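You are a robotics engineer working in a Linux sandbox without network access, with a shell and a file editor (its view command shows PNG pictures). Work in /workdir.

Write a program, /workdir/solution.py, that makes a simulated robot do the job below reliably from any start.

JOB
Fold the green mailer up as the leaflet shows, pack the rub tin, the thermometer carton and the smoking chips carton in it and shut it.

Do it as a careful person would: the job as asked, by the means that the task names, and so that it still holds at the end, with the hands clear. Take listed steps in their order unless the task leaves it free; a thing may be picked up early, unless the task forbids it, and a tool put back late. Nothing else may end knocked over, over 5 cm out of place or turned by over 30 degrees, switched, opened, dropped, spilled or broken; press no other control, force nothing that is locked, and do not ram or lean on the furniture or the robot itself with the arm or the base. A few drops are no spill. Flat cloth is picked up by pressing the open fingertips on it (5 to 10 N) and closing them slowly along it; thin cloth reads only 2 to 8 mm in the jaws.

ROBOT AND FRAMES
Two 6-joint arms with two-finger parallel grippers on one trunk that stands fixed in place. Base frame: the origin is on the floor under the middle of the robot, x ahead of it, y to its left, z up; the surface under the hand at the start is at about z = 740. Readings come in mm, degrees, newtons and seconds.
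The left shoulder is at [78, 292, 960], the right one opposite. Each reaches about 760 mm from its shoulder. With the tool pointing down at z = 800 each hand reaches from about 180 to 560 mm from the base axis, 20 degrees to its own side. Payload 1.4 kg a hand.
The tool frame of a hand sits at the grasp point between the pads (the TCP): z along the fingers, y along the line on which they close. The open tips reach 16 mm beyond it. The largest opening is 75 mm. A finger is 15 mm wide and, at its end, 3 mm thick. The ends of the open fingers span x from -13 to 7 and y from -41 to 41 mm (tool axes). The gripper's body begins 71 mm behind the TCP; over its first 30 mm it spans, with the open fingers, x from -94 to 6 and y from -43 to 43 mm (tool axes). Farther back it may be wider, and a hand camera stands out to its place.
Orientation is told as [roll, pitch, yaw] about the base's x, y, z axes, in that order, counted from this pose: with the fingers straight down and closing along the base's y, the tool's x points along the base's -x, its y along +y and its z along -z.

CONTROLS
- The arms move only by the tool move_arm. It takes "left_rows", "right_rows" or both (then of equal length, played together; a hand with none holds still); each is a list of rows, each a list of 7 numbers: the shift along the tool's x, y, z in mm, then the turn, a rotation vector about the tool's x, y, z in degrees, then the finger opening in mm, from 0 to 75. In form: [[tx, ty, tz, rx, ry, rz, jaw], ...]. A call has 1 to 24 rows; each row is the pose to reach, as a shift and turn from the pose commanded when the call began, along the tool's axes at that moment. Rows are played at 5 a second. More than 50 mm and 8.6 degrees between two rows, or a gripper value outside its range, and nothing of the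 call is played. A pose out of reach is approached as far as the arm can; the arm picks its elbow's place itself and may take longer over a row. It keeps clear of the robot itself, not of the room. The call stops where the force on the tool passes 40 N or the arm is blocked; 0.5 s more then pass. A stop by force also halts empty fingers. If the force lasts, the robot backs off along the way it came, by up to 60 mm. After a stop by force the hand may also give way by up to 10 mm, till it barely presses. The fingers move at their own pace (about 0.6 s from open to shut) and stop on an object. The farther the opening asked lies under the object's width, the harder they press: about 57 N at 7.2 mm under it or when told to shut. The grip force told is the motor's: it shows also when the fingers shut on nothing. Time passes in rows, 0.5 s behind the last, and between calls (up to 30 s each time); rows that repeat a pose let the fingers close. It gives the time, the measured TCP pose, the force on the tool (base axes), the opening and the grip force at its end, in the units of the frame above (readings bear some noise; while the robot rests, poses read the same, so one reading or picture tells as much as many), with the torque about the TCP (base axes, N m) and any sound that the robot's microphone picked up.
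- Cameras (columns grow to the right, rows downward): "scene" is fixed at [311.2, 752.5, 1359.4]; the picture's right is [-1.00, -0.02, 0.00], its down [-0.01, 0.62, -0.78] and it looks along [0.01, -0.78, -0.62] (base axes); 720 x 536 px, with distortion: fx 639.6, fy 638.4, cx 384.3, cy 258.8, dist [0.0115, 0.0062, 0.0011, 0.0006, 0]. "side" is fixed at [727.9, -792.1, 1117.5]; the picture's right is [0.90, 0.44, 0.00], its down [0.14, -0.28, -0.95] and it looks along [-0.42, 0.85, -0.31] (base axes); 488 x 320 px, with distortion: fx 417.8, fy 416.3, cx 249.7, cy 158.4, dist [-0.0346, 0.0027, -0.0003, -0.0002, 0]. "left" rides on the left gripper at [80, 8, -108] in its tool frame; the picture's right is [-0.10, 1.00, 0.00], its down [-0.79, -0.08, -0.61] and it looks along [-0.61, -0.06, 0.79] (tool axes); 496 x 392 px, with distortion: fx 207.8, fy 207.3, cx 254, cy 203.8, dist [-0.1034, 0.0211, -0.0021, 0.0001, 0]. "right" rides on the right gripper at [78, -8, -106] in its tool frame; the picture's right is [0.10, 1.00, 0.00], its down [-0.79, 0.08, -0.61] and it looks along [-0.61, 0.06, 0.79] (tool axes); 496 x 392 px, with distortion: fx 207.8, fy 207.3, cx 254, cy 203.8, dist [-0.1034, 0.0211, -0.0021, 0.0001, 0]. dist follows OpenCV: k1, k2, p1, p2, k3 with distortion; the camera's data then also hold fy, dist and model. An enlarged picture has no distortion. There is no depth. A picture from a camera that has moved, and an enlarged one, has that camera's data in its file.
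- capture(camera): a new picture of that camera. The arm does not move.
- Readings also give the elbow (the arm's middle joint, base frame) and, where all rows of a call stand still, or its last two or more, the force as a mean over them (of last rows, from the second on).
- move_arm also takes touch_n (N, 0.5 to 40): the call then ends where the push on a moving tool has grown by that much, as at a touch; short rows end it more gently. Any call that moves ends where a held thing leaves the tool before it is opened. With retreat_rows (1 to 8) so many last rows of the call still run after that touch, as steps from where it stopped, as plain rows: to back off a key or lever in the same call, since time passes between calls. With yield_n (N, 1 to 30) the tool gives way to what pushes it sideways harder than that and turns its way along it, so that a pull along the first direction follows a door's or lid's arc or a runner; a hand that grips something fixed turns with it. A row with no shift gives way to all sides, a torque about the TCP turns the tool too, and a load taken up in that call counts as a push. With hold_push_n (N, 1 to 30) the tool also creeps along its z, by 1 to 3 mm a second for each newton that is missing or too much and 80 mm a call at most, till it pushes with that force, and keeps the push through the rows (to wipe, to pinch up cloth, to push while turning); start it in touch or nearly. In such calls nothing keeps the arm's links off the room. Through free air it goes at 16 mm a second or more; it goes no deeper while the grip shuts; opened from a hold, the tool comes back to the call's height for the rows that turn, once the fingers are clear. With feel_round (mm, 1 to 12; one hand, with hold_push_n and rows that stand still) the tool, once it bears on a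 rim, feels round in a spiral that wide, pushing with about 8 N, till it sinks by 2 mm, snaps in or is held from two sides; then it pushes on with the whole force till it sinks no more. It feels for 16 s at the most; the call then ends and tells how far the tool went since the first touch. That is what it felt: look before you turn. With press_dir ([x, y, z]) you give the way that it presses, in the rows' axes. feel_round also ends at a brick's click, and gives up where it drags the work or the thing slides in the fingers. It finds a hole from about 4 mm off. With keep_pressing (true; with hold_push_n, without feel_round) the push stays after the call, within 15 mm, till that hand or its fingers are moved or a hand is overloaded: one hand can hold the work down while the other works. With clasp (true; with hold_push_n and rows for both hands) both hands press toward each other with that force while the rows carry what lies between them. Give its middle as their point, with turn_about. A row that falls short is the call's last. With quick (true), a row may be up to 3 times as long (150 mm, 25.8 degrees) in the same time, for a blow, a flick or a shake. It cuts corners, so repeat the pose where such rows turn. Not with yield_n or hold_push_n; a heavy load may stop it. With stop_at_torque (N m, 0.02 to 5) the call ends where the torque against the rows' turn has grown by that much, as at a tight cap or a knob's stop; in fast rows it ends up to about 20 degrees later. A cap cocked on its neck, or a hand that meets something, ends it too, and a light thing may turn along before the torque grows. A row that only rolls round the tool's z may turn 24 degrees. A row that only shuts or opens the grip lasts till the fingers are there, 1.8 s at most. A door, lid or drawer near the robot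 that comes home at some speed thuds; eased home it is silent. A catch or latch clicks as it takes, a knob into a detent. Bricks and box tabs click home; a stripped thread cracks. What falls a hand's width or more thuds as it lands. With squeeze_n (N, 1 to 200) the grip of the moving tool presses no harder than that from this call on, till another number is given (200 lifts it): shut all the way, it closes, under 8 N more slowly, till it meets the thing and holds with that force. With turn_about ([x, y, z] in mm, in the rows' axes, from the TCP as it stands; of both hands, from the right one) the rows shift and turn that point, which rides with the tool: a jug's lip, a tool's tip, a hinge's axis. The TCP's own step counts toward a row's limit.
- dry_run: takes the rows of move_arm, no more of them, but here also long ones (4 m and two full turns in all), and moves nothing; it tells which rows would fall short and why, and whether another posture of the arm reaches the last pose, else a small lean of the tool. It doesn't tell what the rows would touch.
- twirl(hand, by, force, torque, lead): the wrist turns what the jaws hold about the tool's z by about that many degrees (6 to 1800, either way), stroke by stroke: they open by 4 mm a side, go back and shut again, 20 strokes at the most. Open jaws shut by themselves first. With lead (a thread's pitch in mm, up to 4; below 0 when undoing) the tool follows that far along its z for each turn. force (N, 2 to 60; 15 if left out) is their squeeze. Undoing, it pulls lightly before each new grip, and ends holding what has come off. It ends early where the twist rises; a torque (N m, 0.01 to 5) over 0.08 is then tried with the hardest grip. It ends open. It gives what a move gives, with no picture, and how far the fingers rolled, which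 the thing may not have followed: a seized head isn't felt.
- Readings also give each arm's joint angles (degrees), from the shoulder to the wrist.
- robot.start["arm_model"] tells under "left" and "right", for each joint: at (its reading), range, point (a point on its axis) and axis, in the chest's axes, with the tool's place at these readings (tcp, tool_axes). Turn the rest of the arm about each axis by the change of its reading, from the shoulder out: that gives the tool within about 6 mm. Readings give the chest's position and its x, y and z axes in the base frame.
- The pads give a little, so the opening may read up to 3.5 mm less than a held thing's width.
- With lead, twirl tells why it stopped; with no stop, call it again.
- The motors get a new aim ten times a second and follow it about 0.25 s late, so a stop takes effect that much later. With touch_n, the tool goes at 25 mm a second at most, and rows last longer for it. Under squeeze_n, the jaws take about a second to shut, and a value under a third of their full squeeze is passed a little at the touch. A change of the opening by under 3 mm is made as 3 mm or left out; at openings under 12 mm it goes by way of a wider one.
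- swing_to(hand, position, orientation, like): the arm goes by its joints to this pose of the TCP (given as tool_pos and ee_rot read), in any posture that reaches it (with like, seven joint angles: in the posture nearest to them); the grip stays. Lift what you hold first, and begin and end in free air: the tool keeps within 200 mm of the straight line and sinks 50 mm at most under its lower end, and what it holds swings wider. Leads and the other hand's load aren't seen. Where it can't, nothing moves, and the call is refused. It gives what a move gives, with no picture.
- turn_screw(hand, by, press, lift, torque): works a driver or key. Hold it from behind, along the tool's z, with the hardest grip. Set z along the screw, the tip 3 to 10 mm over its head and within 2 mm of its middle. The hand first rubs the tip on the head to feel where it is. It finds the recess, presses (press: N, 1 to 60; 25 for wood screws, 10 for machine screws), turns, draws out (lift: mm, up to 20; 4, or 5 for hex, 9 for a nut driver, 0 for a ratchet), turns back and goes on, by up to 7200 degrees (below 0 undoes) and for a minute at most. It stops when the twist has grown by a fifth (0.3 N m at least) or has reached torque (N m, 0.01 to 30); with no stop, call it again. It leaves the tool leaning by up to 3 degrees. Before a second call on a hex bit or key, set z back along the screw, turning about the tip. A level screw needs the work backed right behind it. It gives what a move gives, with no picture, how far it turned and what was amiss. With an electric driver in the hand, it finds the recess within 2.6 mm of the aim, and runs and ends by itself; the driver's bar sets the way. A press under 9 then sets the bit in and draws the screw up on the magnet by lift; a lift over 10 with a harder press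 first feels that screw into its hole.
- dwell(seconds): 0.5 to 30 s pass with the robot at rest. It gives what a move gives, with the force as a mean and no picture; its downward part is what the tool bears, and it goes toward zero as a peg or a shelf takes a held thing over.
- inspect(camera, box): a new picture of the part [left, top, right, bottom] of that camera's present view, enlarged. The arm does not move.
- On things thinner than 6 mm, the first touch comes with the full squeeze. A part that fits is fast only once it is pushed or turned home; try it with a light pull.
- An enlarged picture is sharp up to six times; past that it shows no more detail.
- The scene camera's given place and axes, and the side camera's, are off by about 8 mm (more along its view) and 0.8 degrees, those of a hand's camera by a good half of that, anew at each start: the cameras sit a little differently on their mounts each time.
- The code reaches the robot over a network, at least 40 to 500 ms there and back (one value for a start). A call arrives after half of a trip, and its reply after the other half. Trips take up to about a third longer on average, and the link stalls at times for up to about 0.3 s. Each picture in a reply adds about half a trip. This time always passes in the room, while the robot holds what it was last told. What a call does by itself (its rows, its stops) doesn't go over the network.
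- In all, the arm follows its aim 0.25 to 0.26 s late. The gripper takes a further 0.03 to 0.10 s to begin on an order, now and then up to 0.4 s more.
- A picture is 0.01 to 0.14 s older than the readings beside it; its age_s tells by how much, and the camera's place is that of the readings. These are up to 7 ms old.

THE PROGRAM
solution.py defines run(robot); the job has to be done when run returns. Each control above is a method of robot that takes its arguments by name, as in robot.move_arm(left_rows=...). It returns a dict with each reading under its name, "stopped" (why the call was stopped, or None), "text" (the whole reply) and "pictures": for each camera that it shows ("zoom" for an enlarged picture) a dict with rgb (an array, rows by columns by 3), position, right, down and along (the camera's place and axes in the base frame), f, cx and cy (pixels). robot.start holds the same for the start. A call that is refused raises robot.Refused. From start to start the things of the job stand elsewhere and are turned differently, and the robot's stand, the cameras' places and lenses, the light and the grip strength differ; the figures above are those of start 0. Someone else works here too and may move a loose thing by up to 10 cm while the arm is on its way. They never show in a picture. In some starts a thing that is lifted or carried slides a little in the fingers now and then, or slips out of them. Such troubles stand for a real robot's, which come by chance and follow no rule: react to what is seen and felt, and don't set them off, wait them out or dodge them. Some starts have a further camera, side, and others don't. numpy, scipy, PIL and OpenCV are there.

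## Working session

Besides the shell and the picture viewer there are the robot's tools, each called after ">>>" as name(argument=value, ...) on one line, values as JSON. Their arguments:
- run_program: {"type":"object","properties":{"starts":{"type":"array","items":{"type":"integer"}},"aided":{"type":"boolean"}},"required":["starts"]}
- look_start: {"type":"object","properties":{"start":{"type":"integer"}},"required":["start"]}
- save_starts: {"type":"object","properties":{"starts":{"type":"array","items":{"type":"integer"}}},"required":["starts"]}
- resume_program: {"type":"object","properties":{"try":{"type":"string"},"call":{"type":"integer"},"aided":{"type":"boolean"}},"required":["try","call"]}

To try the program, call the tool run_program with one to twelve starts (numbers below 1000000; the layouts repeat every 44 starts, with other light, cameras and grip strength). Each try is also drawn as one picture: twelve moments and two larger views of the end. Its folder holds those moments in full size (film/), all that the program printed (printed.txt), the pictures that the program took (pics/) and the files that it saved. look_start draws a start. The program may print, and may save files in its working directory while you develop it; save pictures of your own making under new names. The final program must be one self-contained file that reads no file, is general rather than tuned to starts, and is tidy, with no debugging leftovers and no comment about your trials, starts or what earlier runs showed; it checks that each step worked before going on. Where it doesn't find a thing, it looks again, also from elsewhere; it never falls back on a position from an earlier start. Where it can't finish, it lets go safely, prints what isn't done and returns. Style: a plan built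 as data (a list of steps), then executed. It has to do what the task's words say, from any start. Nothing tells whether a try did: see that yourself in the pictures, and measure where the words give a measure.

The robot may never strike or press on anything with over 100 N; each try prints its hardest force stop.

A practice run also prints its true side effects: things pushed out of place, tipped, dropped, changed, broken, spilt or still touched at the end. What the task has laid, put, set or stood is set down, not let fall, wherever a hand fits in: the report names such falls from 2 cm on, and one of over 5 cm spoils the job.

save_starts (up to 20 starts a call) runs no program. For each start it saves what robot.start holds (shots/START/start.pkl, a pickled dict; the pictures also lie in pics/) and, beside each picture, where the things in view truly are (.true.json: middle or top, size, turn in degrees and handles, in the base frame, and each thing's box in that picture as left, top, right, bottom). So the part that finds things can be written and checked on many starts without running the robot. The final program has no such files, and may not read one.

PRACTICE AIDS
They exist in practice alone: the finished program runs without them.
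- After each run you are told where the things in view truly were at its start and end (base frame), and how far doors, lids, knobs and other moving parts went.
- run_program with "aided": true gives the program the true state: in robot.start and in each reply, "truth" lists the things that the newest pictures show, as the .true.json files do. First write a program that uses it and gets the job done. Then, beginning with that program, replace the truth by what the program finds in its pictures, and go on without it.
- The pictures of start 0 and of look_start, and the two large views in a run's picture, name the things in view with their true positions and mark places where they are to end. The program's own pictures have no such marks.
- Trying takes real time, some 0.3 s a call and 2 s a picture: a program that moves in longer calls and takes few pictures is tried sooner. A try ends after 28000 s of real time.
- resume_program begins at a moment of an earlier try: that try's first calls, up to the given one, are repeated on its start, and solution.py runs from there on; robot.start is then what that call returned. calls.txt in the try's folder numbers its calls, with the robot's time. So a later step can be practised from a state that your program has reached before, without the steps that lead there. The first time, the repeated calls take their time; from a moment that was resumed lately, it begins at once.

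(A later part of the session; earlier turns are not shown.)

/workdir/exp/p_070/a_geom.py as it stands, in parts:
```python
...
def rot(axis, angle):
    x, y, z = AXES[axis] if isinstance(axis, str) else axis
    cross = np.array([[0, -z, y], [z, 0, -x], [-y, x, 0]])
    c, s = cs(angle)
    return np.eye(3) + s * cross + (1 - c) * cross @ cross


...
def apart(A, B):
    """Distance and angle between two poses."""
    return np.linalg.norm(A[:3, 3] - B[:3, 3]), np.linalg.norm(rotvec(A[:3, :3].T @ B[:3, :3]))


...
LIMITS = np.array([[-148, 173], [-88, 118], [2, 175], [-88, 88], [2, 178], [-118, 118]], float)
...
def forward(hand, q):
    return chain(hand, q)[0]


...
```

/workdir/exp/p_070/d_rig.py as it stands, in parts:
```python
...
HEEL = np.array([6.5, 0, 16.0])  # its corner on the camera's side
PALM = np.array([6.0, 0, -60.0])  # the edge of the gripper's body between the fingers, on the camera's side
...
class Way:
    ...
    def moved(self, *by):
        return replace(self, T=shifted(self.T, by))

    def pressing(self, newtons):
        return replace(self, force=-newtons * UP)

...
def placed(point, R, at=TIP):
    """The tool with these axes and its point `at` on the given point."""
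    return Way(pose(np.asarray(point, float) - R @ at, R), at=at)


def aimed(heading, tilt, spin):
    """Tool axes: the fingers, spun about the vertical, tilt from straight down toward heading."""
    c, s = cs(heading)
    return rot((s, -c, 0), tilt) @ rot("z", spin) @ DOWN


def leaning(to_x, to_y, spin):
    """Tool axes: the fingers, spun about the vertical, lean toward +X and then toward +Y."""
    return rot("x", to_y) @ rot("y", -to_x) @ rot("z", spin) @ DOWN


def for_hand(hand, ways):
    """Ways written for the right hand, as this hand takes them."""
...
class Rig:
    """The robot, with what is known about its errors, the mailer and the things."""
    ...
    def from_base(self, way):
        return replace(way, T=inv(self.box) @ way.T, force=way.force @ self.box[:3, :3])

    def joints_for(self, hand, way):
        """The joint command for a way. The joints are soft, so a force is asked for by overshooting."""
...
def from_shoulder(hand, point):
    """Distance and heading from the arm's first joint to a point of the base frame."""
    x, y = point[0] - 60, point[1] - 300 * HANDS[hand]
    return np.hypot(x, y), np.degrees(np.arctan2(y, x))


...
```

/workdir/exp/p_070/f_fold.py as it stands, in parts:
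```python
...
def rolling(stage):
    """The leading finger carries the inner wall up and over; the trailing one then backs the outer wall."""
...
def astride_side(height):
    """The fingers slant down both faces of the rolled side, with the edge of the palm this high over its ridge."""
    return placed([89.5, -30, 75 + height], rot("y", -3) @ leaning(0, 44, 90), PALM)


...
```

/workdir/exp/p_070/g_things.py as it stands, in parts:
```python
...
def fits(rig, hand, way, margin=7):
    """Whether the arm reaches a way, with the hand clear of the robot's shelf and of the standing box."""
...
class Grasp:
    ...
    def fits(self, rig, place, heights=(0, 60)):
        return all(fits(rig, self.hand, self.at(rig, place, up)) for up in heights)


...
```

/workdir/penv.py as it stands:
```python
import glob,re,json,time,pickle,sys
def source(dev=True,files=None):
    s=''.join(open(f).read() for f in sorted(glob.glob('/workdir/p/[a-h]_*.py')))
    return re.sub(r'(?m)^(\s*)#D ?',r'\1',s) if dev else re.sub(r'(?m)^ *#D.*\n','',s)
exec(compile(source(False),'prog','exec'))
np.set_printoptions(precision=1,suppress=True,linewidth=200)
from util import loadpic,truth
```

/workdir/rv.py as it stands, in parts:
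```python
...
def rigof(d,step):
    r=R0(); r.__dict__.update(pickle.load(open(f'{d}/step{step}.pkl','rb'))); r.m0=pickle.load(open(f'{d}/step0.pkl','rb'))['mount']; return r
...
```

View /workdir/g.png

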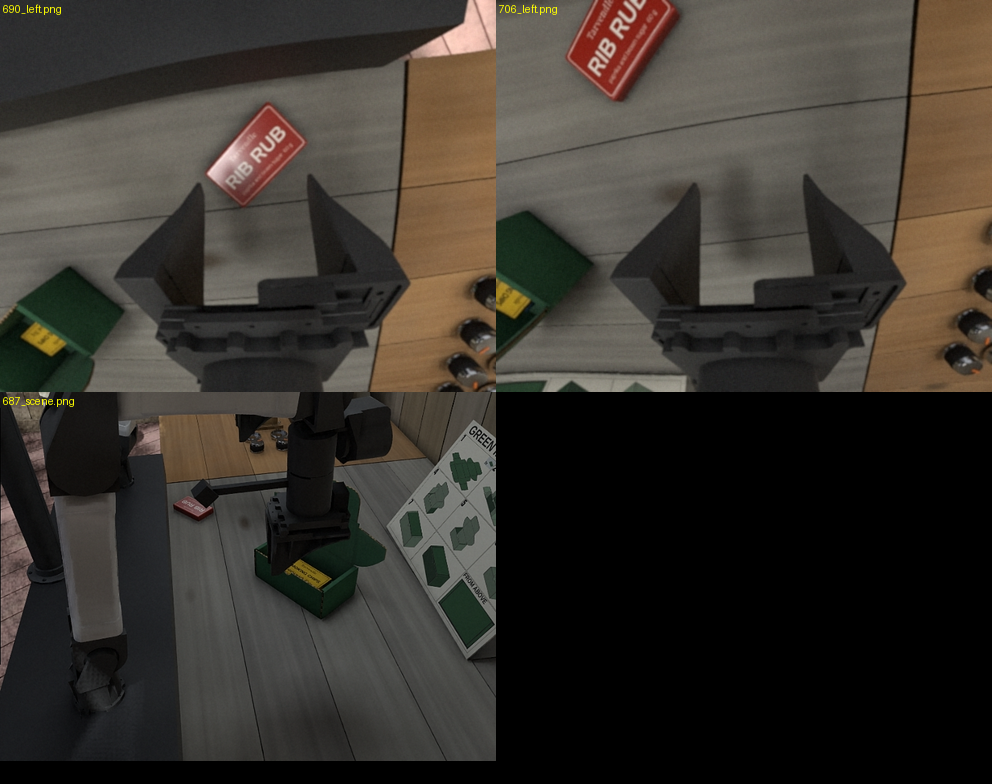

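```bash
cd /workdir && cat > tmp42.py <<'E'
from rv import *
r=rigof('runs/070_start87',20); rig=Rig.__new__(Rig); rig.__dict__.update(dict(held=None),**r.__dict__)
print(rig.sag)
def why(hand,way):
    q=rig.joints_for(hand,way)
    if q is None: return 'far'
    room=np.minimum(q-LIMITS[:,0],LIMITS[:,1]-q)
    if room.min()<=7: return f'J{room.argmin()+1}'
    return 'ok' if fits(rig,hand,way) else 'hit'
for y in (60,150,234,330,420):
  for x in (140,160,180,200):
    p=np.array([x,y,757.5]); out=from_shoulder('left',p)[1]; ok=[];
    for h,t,s in product(range(0,360,30),(0,10,20,30,45),(0,45,-45,90,-90,out)):
        if t==0 and h: continue
        w=rig.from_base(placed(p,aimed(h,t,s)))
        a=[why('left',w.moved(0,0,u)) for u in (0,60,110)]
        if a==['ok']*3: ok.append((h,t,int(s)))
    w=rig.from_base(placed(p,aimed(180,20,0)))
    print(x,y,[why('left',w.moved(0,0,u)) for u in (0,60,110)],len(ok),sorted(ok,key=lambda k:(k[1],abs(k[2])))[:7])
E
python3 tmp42.py
```

```text
{'left': array([-2.4,  0.8, -0.2,  6.1,  0.7,  4.2]), 'right': array([ 0.8, -2.1,  2. , -1.4,  0.6,  3.9])}
140 60 ['hit', 'hit', 'hit'] 0 []
160 60 ['hit', 'hit', 'hit'] 0 []
180 60 ['hit', 'hit', 'hit'] 0 []
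200 60 ['ok', 'ok', 'ok'] 12 [(120, 10, 0), (150, 10, 0), (180, 10, 0), (210, 10, 0), (240, 10, 0), (120, 20, 0), (150, 20, 0)]
140 150 ['hit', 'hit', 'hit'] 0 []
160 150 ['hit', 'hit', 'hit'] 0 []
180 150 ['hit', 'hit', 'hit'] 0 []
200 150 ['hit', 'hit', 'ok'] 6 [(120, 10, 0), (150, 10, 0), (180, 10, 0), (120, 20, 0), (150, 20, 0), (150, 30, 0)]
140 234 ['hit', 'hit', 'hit'] 0 []
160 234 ['hit', 'hit', 'hit'] 0 []
180 234 ['hit', 'hit', 'hit'] 0 []
200 234 ['hit', 'hit', 'ok'] 14 [(120, 10, 0), (150, 10, 0), (180, 10, 0), (210, 10, 0), (240, 10, 0), (180, 10, -25), (210, 20, 0)]
140 330 ['hit', 'hit', 'hit'] 0 []
160 330 ['hit', 'hit', 'hit'] 0 []
180 330 ['hit', 'hit', 'hit'] 0 []
200 330 ['ok', 'ok', 'ok'] 31 [(120, 10, 0), (150, 10, 0), (180, 10, 0), (210, 10, 0), (240, 10, 0), (150, 10, 12), (180, 10, 12)]
140 420 ['hit', 'hit', 'hit'] 0 []
160 420 ['hit', 'hit', 'hit'] 0 []
180 420 ['hit', 'hit', 'hit'] 0 []
200 420 ['ok', 'ok', 'ok'] 17 [(120, 10, 0), (150, 10, 0), (180, 10, 0), (210, 10, 0), (240, 10, 0), (120, 20, 0), (150, 20, 0)]
```

```bash
cd /workdir && grep -B3 -A3 "was blocked; the commanded pose is now the measured one$" runs/070_start58/log.txt | cut -c1-150; grep -h -B2 "would meet" runs/070_start6[16]/log.txt | cut -c1-200; grep -h "seat" runs/070_start{53,87,58}/log.txt | cut -c1-70 | awk '{print $2,$3,$4,$6,$8,$9}' | tr '\n' ';'; grep -h "  cal" runs/070_start53/log.txt; cat > tmp43.py <<'E'
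from rv import *
r=rigof('runs/070_start87',16); rig=Rig.__new__(Rig); rig.__dict__.update(dict(held=None),**r.__dict__)
def lag(h,w):
    a,b=rig.joints_for(h,w.pressing(0)),rig.joints_for(h,w); return np.round(apart(forward(h,a),forward(h,b))),b-a
for n in (15,19,23,26,30): print(n,lag('left',for_hand('left',astride_side(0).pressing(n))))
print('flat',lag('left',placed([-215, 0, 5], leaning(33, 0, 0), HEEL).pressing(26)))
print('old',lag('right',rolling(10).pressing(25)))
for lean in (36,40,44,48): print(lean,lag('right',placed([89.5, -30, 75], rot("y", -3) @ leaning(0, lean, 90), PALM).pressing(20)))
E
python3 tmp43.py
```

```text
## 13 fold the right ears in t=634.7 {}
  look lr 516/97 e -4,4,0 d 0,0,1 0,0,-1 fw=98 bw=92 l=1 {}
  look r 287/5 e -4,2,0 d -1,0,-1 bw=91 l=1 rbe=-32 rfe=-37 {x=441 fw=88}
  STOP stopped in row 20 (right hand): the arm was blocked; the commanded pose is now the measured one
  TROUBLE stopped in row 20 (right hand): the arm was blocked; the commanded pose is now the measured one {x=443 y=-5}
## 13r fold the right ears in t=664.6 {y=-3}
  look lr 528/37 e -3,4,0 d 0,0,1 0,0,-2 fw=90 bw=90 l=2 {}
  look lss 1142/17 e -5,-1,0 d 1,0,1 0,0,-2 -1,0,-1 l=71 tf=116!105 {}
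  second l -51,-18,98 e -3,-4,0 F -1,-1,4 w0 {l=74 tf=103}
  STOP right hand out of reach, approached as far as the arm can: row 6 (row 6: the arm would meet the robot's body; short by 5.0 mm and 1.0 degrees)
--
  look lss 1054/8 e -3,-1,0 d 1,0,2 -1,1,-1 -2,0,-1 l=71 tf=116!105 {}
  second l -52,-18,91 e -4,-4,-8 F 1,0,2 w0 {l=79 tf=99}
  STOP right hand out of reach, approached as far as the arm can: row 6 (row 6: the arm would meet the robot's body; short by 5.0 mm and 1.0 degrees)
s14 r 87,-41,75 -3,-11,0 1,-4,7 w10;p19 r 86,-44,69 -4,-14,-6 1,-6,23 w15;s14 l -86,-37,75 3,-7,0 0,-3,6 w9;p19 l -86,-40,70 4,-10,-5 1,-4,20 w15;s22 l -86,-38,74 3,-8,-1 0,-4,5 w9;p23 l -85,-41,69 4,-11,-6 0,-5,24 w15;s30 l -86,-39,73 3,-9,-2 -1,-4,5 w9;p26 l -86,-42,67 3,-12,-8 0,-4,26 w14;s14 l -89,-35,74 0,-5,-1 -1,-3,3 w10;p19 l -88,-37,69 2,-7,-6 2,-2,17 w14;s14 r 86,-34,78 -4,-4,3 0,-4,6 w9;p19 r 86,-38,74 -4,-8,-1 1,-4,22 w15;s14 l -86,-41,76 3,-11,1 0,-5,6 w9;s14 l -90,-42,75 0,-12,0 -2,-4,6 w10;p19 l -88,-45,69 2,-15,-6 -1,-6,23 w15;s14 r 86,-29,78 -4,1,3 0,-1,4 w9;p19 r 84,-32,73 -5,-2,-2 -1,-1,19 w15;s14 l -86,-35,78 3,-5,3 -2,-5,8 w9;p19 l -85,-37,73 4,-7,-2 1,-3,20 w15;  cal 8 [-5.5 -16.2 -0.2 0.8 1.2 0.3 3. 2.2 -0.6 0.9 -3.4 -8.6 -0.3 -0. 0.1 -0.2 1.9 -1. 4.9 0.1 -1.5 -1.8 -1.8 5.4 -0.4 -0.2 0.1] rms 0.78 2.7
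15 (array([74., 12.]), array([ 0. ,  4.3,  2.7,  5. , -1.9,  0.2]))
19 (array([94., 15.]), array([ 0. ,  5.5,  3.4,  6.4, -2.4,  0.3]))
23 (array([113.,  18.]), array([ 0. ,  6.7,  4.1,  7.7, -3. ,  0.4]))
26 (array([127.,  21.]), array([ 0. ,  7.5,  4.6,  8.7, -3.3,  0.4]))
30 (array([146.,  24.]), array([ 0. ,  8.7,  5.3, 10. , -3.9,  0.5]))
flat (array([90., 15.]), array([0. , 7. , 3.9, 1.4, 8.4, 0. ]))
old (array([122.,  21.]), array([ 0. ,  7.8,  4.9,  8.2, -5.7,  0.4]))
36 (array([91., 14.]), array([ 0. ,  5.9,  3.5,  5.1, -1.6,  0.3]))
40 (array([96., 16.]), array([ 0. ,  5.9,  3.6,  6.1, -2. ,  0.3]))
44 (array([100.,  17.]), array([ 0. ,  5.9,  3.6,  7.1, -2.3,  0.3]))
48 (array([105.,  18.]), array([ 0. ,  5.9,  3.6,  8.1, -2.5,  0.3]))
```

```bash
cd /workdir && ls && wc -l p/*.py && cat p/g_things.py
```

```text
__pycache__
box.start
box.txt
build.py
check.py
ed.py
empty.state
env.py
exp
fit1.pkl
g.png
grid.py
lg.sh
lgb.sh
lgs.sh
loc
loc.py
loc2.py
mk.sh
mkx.sh
mock.py
o1.pkl
o2.pkl
p
penv.py
pics
plan.py
press_fit.pkl
runs
rv.py
seats.py
shots
sim.py
solution.py
src
start0
t1.py
tmp.png
tmp1.py
tmp10.py
tmp11.py
tmp12.py
tmp13.py
tmp14.py
tmp15.py
tmp16.py
tmp17.py
tmp18.py
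tmp19.py
tmp2.py
tmp20.py
tmp21.py
tmp22.py
tmp23.py
tmp24.py
tmp25.py
tmp26.py
tmp27.py
tmp28.py
tmp29.py
tmp3.py
tmp30.py
tmp31.py
tmp32.py
tmp33.py
tmp34.py
tmp35.py
tmp36.py
tmp37.py
tmp4.py
tmp40.py
tmp41.py
tmp42.py
tmp43.py
tmp5.py
tmp6.py
tmp7.py
tmp8.py
tmp9.py
topview.py
util.py
v
x1.py
x2.py
x3.py
   165 p/a_geom.py
   106 p/b_model.py
   347 p/c_vision.py
   337 p/d_rig.py
    95 p/e_setup.py
   597 p/f_fold.py
   241 p/g_lid.py
   344 p/g_things.py
    72 p/h_plan.py
    64 p/z_dev.py
  2368 total
# ---------------------------------------------------------------- handling the things

HAND_POINTS = np.array([[x, s * y, z] for s in (-1, 1) for x, y, z in (
    (-95, 60, -60), (-45, 60, -60), (7, 60, -60), (-95, 43, -100), (55, 15, -120), (100, 19, -108),
    (100, 19, -130), (0, 40, 16))])
HELD_POINTS = 65 * np.array([(*cs(angle), -0.1) for angle in range(0, 360, 45)])
TABLE_SIDE = 432.0  # things are set down no farther out than this, or than they lay


def patch(xs, ys):
    return np.array([(x, y, 0) for x in np.arange(xs[0], xs[1] + 1, 10.0) for y in np.arange(ys[0], ys[1] + 1, 10.0)])


BLANK_PATCH = np.array([p for p in patch((-240, 240), (-120, 290))
                        if cv2.pointPolygonTest(BLANK.astype(np.float32), p[:2], False) >= 0]
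                       + [(x, y, 0) for x, y in BLANK_POINTS[::6]])


def footprint(name, count=7):
    length, width, _ = THINGS[name].size
    return np.array([(x * length / 2, y * width / 2, 0)
                     for x in np.linspace(-1, 1, count) for y in np.linspace(-1, 1, count // 2)])


def gap_to(room, name, places):
    """How far the thing, at each of these places, is from the room (a tree of points on the table)."""
    points = footprint(name)
    return room.query(np.array([apply(place, points) for place in places]), distance_upper_bound=60)[0].min(1)


def other_things(rig, name):
    return np.vstack([apply(rig.things[other], footprint(other, 21)) if other != name and other not in rig.packed
                      else np.zeros((1, 3)) for other in THINGS])


def room_to_slide(rig):
    return np.vstack([apply(B, BLANK_PATCH) for B in sliding_path(rig, place_for(rig, FLAT_PLACE))])


def room_to_fold(rig):
    """What the blank and the low parts of the hands sweep over while the mailer is folded."""
    first, last = place_for(rig, WORK_PLACE if walls_begun(rig) else FLAT_PLACE), place_for(rig, WORK_PLACE)
    blank = BLANK_PATCH[BLANK_PATCH[:, 1] < 60] if walls_begun(rig) else BLANK_PATCH
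    room = [apply(between(first, last, t), blank) for t in np.linspace(0, 1, 6)]
    room += [apply(last, patch((-355, 355), (-15, 115)))]
    return np.vstack(room if walls_begun(rig) else room + [apply(first, patch((50, 240), (0, 310)))])


def wrist_motor(hand, q):
    """Points round the end of the motor that stands out from the wrist, away from the shoulder."""
    origin, axis = chain(hand, q)[1][4]
    out = axis * HANDS[hand]
    return np.array([origin + 105 * out + 37 * rot(out, a) @ chain(hand, q)[1][3][1] for a in range(0, 360, 90)])


def fits(rig, hand, way, margin=7):
    """Whether the arm reaches a way, with the hand clear of the robot's shelf and of the standing box."""
    q = rig.joints_for(hand, way)
    if joint_room(q) <= margin:
        return False
    points = np.vstack([apply(way.T, HAND_POINTS), apply(inv(rig.box), wrist_motor(hand, q)),
                        apply(way.T, HEEL) + HELD_POINTS * bool(rig.held)])
    ahead, _, height = apply(rig.box, points).T
    x, y, z = points.T
    at_shelf = (ahead < 175 + margin) & (height < TABLE + 138 + margin)
    at_walls = (np.abs(x) < 110 + margin) & (np.abs(y) < 65 + margin) & (z < 80)
    at_lid = (np.abs(x) < 150 + margin) & (np.abs(y - 60) < 25 + margin) & (z < 250)
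    return not (at_shelf.any() or walls_begun(rig) and (at_walls | at_lid).any())


@dataclass
class Grasp:
    """The fingers across a thing's width, tilted along it so that the hand's body rises."""
    hand: str
    tilt: float
    turned_round: bool
    off_centre: float = 0.0  # by how much the thing's middle lies beyond the fingers

    def at(self, rig, place, up=0.0):
        """The way for the thing to be at this place of the base frame, or that far above it."""
        P = place @ pose([0, 0, up], rot("z", 180 * self.turned_round))
        return rig.from_base(placed(apply(P, [-6 - self.off_centre, 0, 6.5]), P[:3, :3] @ leaning(self.tilt, 0, 0), HEEL))

    def fits(self, rig, place, heights=(0, 60)):
        return all(fits(rig, self.hand, self.at(rig, place, up)) for up in heights)


def hand_for(place):
    return "left" if place[1, 3] > 0 else "right"


def grasp_for(rig, name, place):
    """A way to grip the thing at this place, or None."""
    beside = apply(place, [[0, s * (THINGS[name].size[1] / 2 + 10), 0] for s in (-1, 1)])
    if cKDTree(other_things(rig, name)).query(beside)[0].min() < 12:
        return None
    grasps = (Grasp(hand_for(place), tilt, turned_round) for tilt in (10, 20, 30) for turned_round in (False, True))
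    return next((grasp for grasp in grasps if grasp.fits(rig, place, (0, 100))), None)


def come_over(rig, hand, ways, **options):
    """Goes to ways over the table, by a detour if the box or a joint's stop is in the straight way."""
    start, end = rig.tool(hand), rig.box @ ways[0].T
    blocked = 1000

    def cost(A, B):
        misfits = sum(not fits(rig, hand, rig.from_base(Way(T)), 2) for T in poses_between(hand, A, B, 25, 10))
        return blocked * misfits + np.dot(apart(A, B), (1, 2))

    detour = []
    if cost(start, end) > blocked:
        vias = [pose([x, y * HANDS[hand], TABLE + 160], R) for x, y, R in product(
            range(240, 570, 80), (170, 260, 350), (start[:3, :3], end[:3, :3], aimed(0, 20, 0)))]
        vias = [T for T in vias if fits(rig, hand, rig.from_base(Way(T)))]
        there, on = [cost(start, T) for T in vias], [cost(T, end) for T in vias]
        pairs = sorted(product(range(len(vias)), repeat=2),
                       key=lambda p: there[p[0]] + np.dot(apart(vias[p[0]], vias[p[1]]), (1, 2)) + on[p[1]])
        detour = next(([vias[i], vias[j]] for i, j in pairs if cost(vias[i], vias[j]) < blocked), [])
        #D if detour: log("  detour", *[ints(T[:2, 3]) for T in detour], int(cost(start, detour[0]) // 1000), int(cost(detour[1], end) // 1000))
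    rig.go(hand, [rig.from_base(Way(T)) for T in detour] + ways, **options)


def look_at_thing(rig, hand, name, floor=TABLE):
    found = find_thing(rig.view(hand), THINGS[name], floor)
    #D log("  near", name[:3], found and round(found[0], 1), found and thing_error(name, found[1]), tell())
    return found and found[1]


def sight(rig, hand, name):
    """Measures a thing's place from close by, and tells whether it was where it was thought to be."""
    before, place = rig.things[name], look_at_thing(rig, hand, name)
    if place is None:
        rig.go(hand, rig.goal[hand].moved(0, 0, 50), hold=3)
        place = look_at_thing(rig, hand, name)
    if place is None or apart(before, place)[0] > 130:
        overlook(rig, [name])
        return False
    turn = wrapped(yaw_of(place) - yaw_of(before), 180)
    rig.things[name] = on_table(*place[:2, 3], yaw_of(before) + turn)
    return apart(before, place)[0] < 12 and abs(turn) < 8


def nudges(rig, name):
    """Pairs of ways that slide a thing under a fingertip to a place where it can be gripped."""
    start, hand = rig.things[name], hand_for(rig.things[name])
    blank = apply(rig.box, BLANK_PATCH[np.abs(BLANK_PATCH).max(1) < 110] if walls_begun(rig) else BLANK_PATCH)
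    outward = from_shoulder(hand, start[:3, 3])[1]
    leans = [(outward, tilt, 0) for tilt in (0, 20, 38)] + [(180, tilt, 0) for tilt in (20, 30)] + [(outward, 47, 0)]
    length, _, height = THINGS[name].size
    spots = [(x, 0, height + 1.5) for x in (0, 22 - length / 2, length / 2 - 22)]
    for room in (cKDTree(np.vstack([blank, other_things(rig, name)])), cKDTree(blank)):
        for distance, heading in product(range(55, 200, 30), range(0, 360, 20)):
            path = [shifted(start, np.r_[cs(heading), 0] * d) for d in np.linspace(0, distance, 9)]
            gaps, (x, y, _) = gap_to(room, name, path), path[-1][:3, 3]
            if (gaps.min() < min(gaps[0], 12) or x < rig.free_from or abs(y) > max(400, abs(start[1, 3]) - 20)
                    or not all(grasp_for(rig, name, place) for place in path[-2:])):
                continue
            for spot, lean in product(spots, leans):
                ways = [rig.from_base(placed(apply(place, spot), aimed(*lean))) for place in (start, path[-1])]
                if all(fits(rig, hand, way.moved(0, 0, up)) for way in ways for up in (0, 110)):
                    yield ways, path[-1]


def nudge(rig, name):
    hand = hand_for(rig.things[name])
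    ways, end = next(nudges(rig, name), (None, None))
    if ways is None:
        raise Trouble(f"no hand gets at the {name}")
    come_over(rig, hand, [ways[0].moved(0, 0, 110), ways[0].moved(0, 0, 60)], jaw=75, hold=3)
    before = rig.things[name]
    if not sight(rig, hand, name):
        return
    ways = [way.moved(*(rig.things[name][:3, 3] - before[:3, 3]) @ rig.box[:3, :3]) for way in ways]
    rig.go(hand, rig.goal[hand], jaw=0, squeeze_n=20)
    count = int(apart(ways[0].T, ways[1].T)[0] / 14) + 2
    drag(rig, 5, **{hand: [Way(between(ways[0].T, ways[1].T, t)) for t in np.linspace(0, 1, count)]})
    lift(rig, hand, up=60)
    rig.go(hand, rig.goal[hand], jaw=75, hold=3)
    rig.things[name] = end
    sight(rig, hand, name)


def check_hold(rig, hand, name):
    if abs(rig.width(hand) + 1 - THINGS[name].size[1]) > 4.5:
        raise Trouble(f"the {name} is not in the fingers")


def as_held(rig, name, grasp):
    """The grasp as the hand's camera sees it: the thing may be anywhere along its length in the fingers."""
    check_hold(rig, grasp.hand, name)
    view, place = rig.view(grasp.hand), on_table(400, 0, 0)
    view.T = rig.box @ Grasp(grasp.hand, grasp.tilt, False).at(rig, place, 1).T @ rig.mount[grasp.hand]
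    found = find_thing(view, THINGS[name])
    #D log("  held", found and ints([found[0], *(found[1] - place)[:2, 3]]), grasp.tilt, tell())
    return grasp if found is None else replace(grasp, off_centre=found[1][0, 3] - place[0, 3])


def take(rig, name):
    """Grips a thing where it lies and lifts it."""
    for _ in range(7):
        grasp = grasp_for(rig, name, rig.things[name])
        if grasp is None:
            nudge(rig, name)
            continue
        hand = grasp.hand
        come_over(rig, hand, [grasp.at(rig, rig.things[name], up) for up in (100, 50)], jaw=75, hold=3)
        if sight(rig, hand, name):
            break
    else:
        raise Trouble(f"the {name} does not keep its place")
    place, width = rig.things[name], THINGS[name].size[1]
    rig.go(hand, grasp.at(rig, place, 18), jaw=min(75, width + 20))
    rig.exactly(hand, grasp.at(rig, place, 1))
    rig.go(hand, rig.goal[hand], jaw=width - 10, squeeze_n=12, hold=6)
    #D trace(rig, "gripped", hand)
    check_hold(rig, hand, name)
    rig.held = name, grasp
    rig.go(hand, [grasp.at(rig, place, 10), grasp.at(rig, place, 40)], step=15, hold=1, carrying=True)
    return as_held(rig, name, grasp)


def set_down(rig, hand, name, way, up):
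    """Lowers a held thing onto its place, lets it go and rises."""
    rig.go(hand, way.moved(0, 0, 8), step=15, carrying=True)
    check_hold(rig, hand, name)
    rig.go(hand, way.pressing(2), step=4, hold=2, carrying=True)
    #D trace(rig, "down", hand)
    rig.go(hand, way.pressing(1), jaw=THINGS[name].size[1] + 7, hold=3)
    rig.held = None
    rig.go(hand, [way.moved(0, 0, 20), way.moved(0, 0, up)], step=20)


def put_back(rig):
    """Returns a thing that is still in the fingers to where it was taken from."""
    (name, grasp), rig.held = rig.held, None
    check_hold(rig, grasp.hand, name)
    here = rig.now(grasp.hand)
    rig.go(grasp.hand, here.moved(0, 0, max(0, 105 - here.T[2, 3])), step=15, carrying=True)
    come_over(rig, grasp.hand, [grasp.at(rig, rig.things[name], up) for up in (95, 40)], step=25, turn=6, carrying=True)
    set_down(rig, grasp.hand, name, grasp.at(rig, rig.things[name]), 60)


def place_aside(rig, name, grasp, rooms):
    """The best place on the table for a held thing: clear of the first room, and if it can be, of the others."""
    def extent(place):
        return np.abs(apply(place, footprint(name))[:, 1]).max()

    side = max(TABLE_SIDE, extent(rig.things[name]) - 5)
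    places = [on_table(x, HANDS[grasp.hand] * y, yaw) for x, y, yaw in product(
        np.arange(rig.free_from, rig.free_to - 60, 12), np.arange(side - 27, 120, -12), range(0, 180, 45))]
    places = [place for place in places if extent(place) <= side + 2]
    apart_from_things = gap_to(cKDTree(other_things(rig, name)), name, places)
    gaps = [gap_to(cKDTree(room), name, places) for room in rooms]
    off_best_reach = np.abs([from_shoulder(grasp.hand, place[:3, 3])[0] - 350 for place in places])
    merit = (100 * np.minimum(apart_from_things, 24) + 20 * np.minimum(gaps[0], 18) + 5 * np.minimum(np.min(gaps, 0), 18)
             + np.minimum(np.min(gaps, 0), 30) - off_best_reach / 20)
    for index in np.argsort(-merit):
        for place in (places[index], places[index] @ pose([0, 0, 0], rot("z", 180))):
            if grasp.fits(rig, place, (0, 100)):
                return place
    return rig.things[name]


def clear_away(rig, *rooms):
    """Sets aside the things that lie in the first of these rooms, which the next steps need."""
    rooms = [room(rig) for room in rooms]
    needed = cKDTree(rooms[0])
    for _ in range(6):
        overlook(rig, list(THINGS))
        gaps = {name: gap_to(needed, name, [place])[0] for name, place in rig.things.items()}
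        in_way = [name for name in THINGS if gaps[name] < 10]
        if not in_way:
            return
        name = min(in_way, key=lambda n: grasp_for(rig, n, rig.things[n]) is None)
        grasp = take(rig, name)
        place = place_aside(rig, name, grasp, rooms)
        come_over(rig, grasp.hand, [grasp.at(rig, place, 40)], step=25, turn=6, carrying=True)
        set_down(rig, grasp.hand, name, grasp.at(rig, place), 60)
        rig.things[name] = place
    if min(gaps.values()) < 5:
        raise Trouble("there is no room for the things beside the mailer")


def lies_in_box(rig, name, floor):
    """Looks into the box from above: whether the thing lies level in it at this height."""
    hand, axes = "left" if turn_of(rig.box) > 0 else "right", leaning(-5, 6, 180)
    beside, place = placed([170, -40, 150], axes, HEEL), None
    if rig.now(hand).T[2, 3] > 200:
        rig.as_right(hand, beside)
    for point in ([0, -20, 115], [25, -25, 150]):
        if place is None:
            rig.as_right(hand, [placed(point, axes, HEEL), placed(point, axes, HEEL).opened(75)], hold=3)
            place = look_at_thing(rig, hand, name, TABLE + floor)
    rig.as_right(hand, beside)
    park(rig, hand)
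    return place is not None and (np.abs(apply(inv(rig.box) @ place, footprint(name))[:, :2]) < [88, 52]).all()


def lay_in_box(rig, name, floor):
    """The box is turned so that the arm comes in along the lid, which its wrist would meet otherwise."""
    hand = hand_for(rig.things[name])
    centre_box(rig, 38 * HANDS[hand])
    grasp = take(rig, name)
    if grasp.hand != hand:
        raise Trouble(f"the {name} has changed sides")

    def over(x, y, z):
        R = rot("x", 6) @ rot("z", 180 * ((hand == "right") != grasp.turned_round))
        return grasp.at(rig, rig.box @ pose([-HANDS[hand] * x, y, z], R))

    rig.go(hand, rig.goal[hand].moved(0, 0, 55), step=25, carrying=True)
    come_over(rig, hand, [over(195, -35, 115), over(130, -25, 95)], step=25, turn=6, hold=3, carrying=True)
    rig.look(*HANDS, slack=(10, 3), lid=3)
    rig.go(hand, over(0, -12, 92), step=25, hold=3, carrying=True)
    grasp = as_held(rig, name, grasp)
    y = 27 - THINGS[name].size[1] / 2  # the rear finger just clears the lid
    rig.exactly(hand, over(0, y, 80), axes=(1, 1, 0))
    correction = rig.goal[hand].T[:3, 3] - over(0, y, 80).T[:3, 3]
    set_down(rig, hand, name, over(0, y, floor + 1).moved(*correction), 85 - floor)


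def pack(rig, name):
    """Lays a thing in the box, on those that are there."""
    floor = 3 + sum(THINGS[below].size[2] for below in rig.packed)
    again, rig.begun = rig.begun == name, name
    look_at_box(rig)
    if not (again and lies_in_box(rig, name, floor)):
        if again:
            overlook(rig, [name])
        lay_in_box(rig, name, floor)
        if not lies_in_box(rig, name, floor):
            raise Trouble(f"the {name} does not lie in the box")
    rig.packed.append(name)


def face_box(rig):
    look_at_box(rig)
    centre_box(rig)


def stand_back(rig):
    raise_hands(rig, *HANDS)
```

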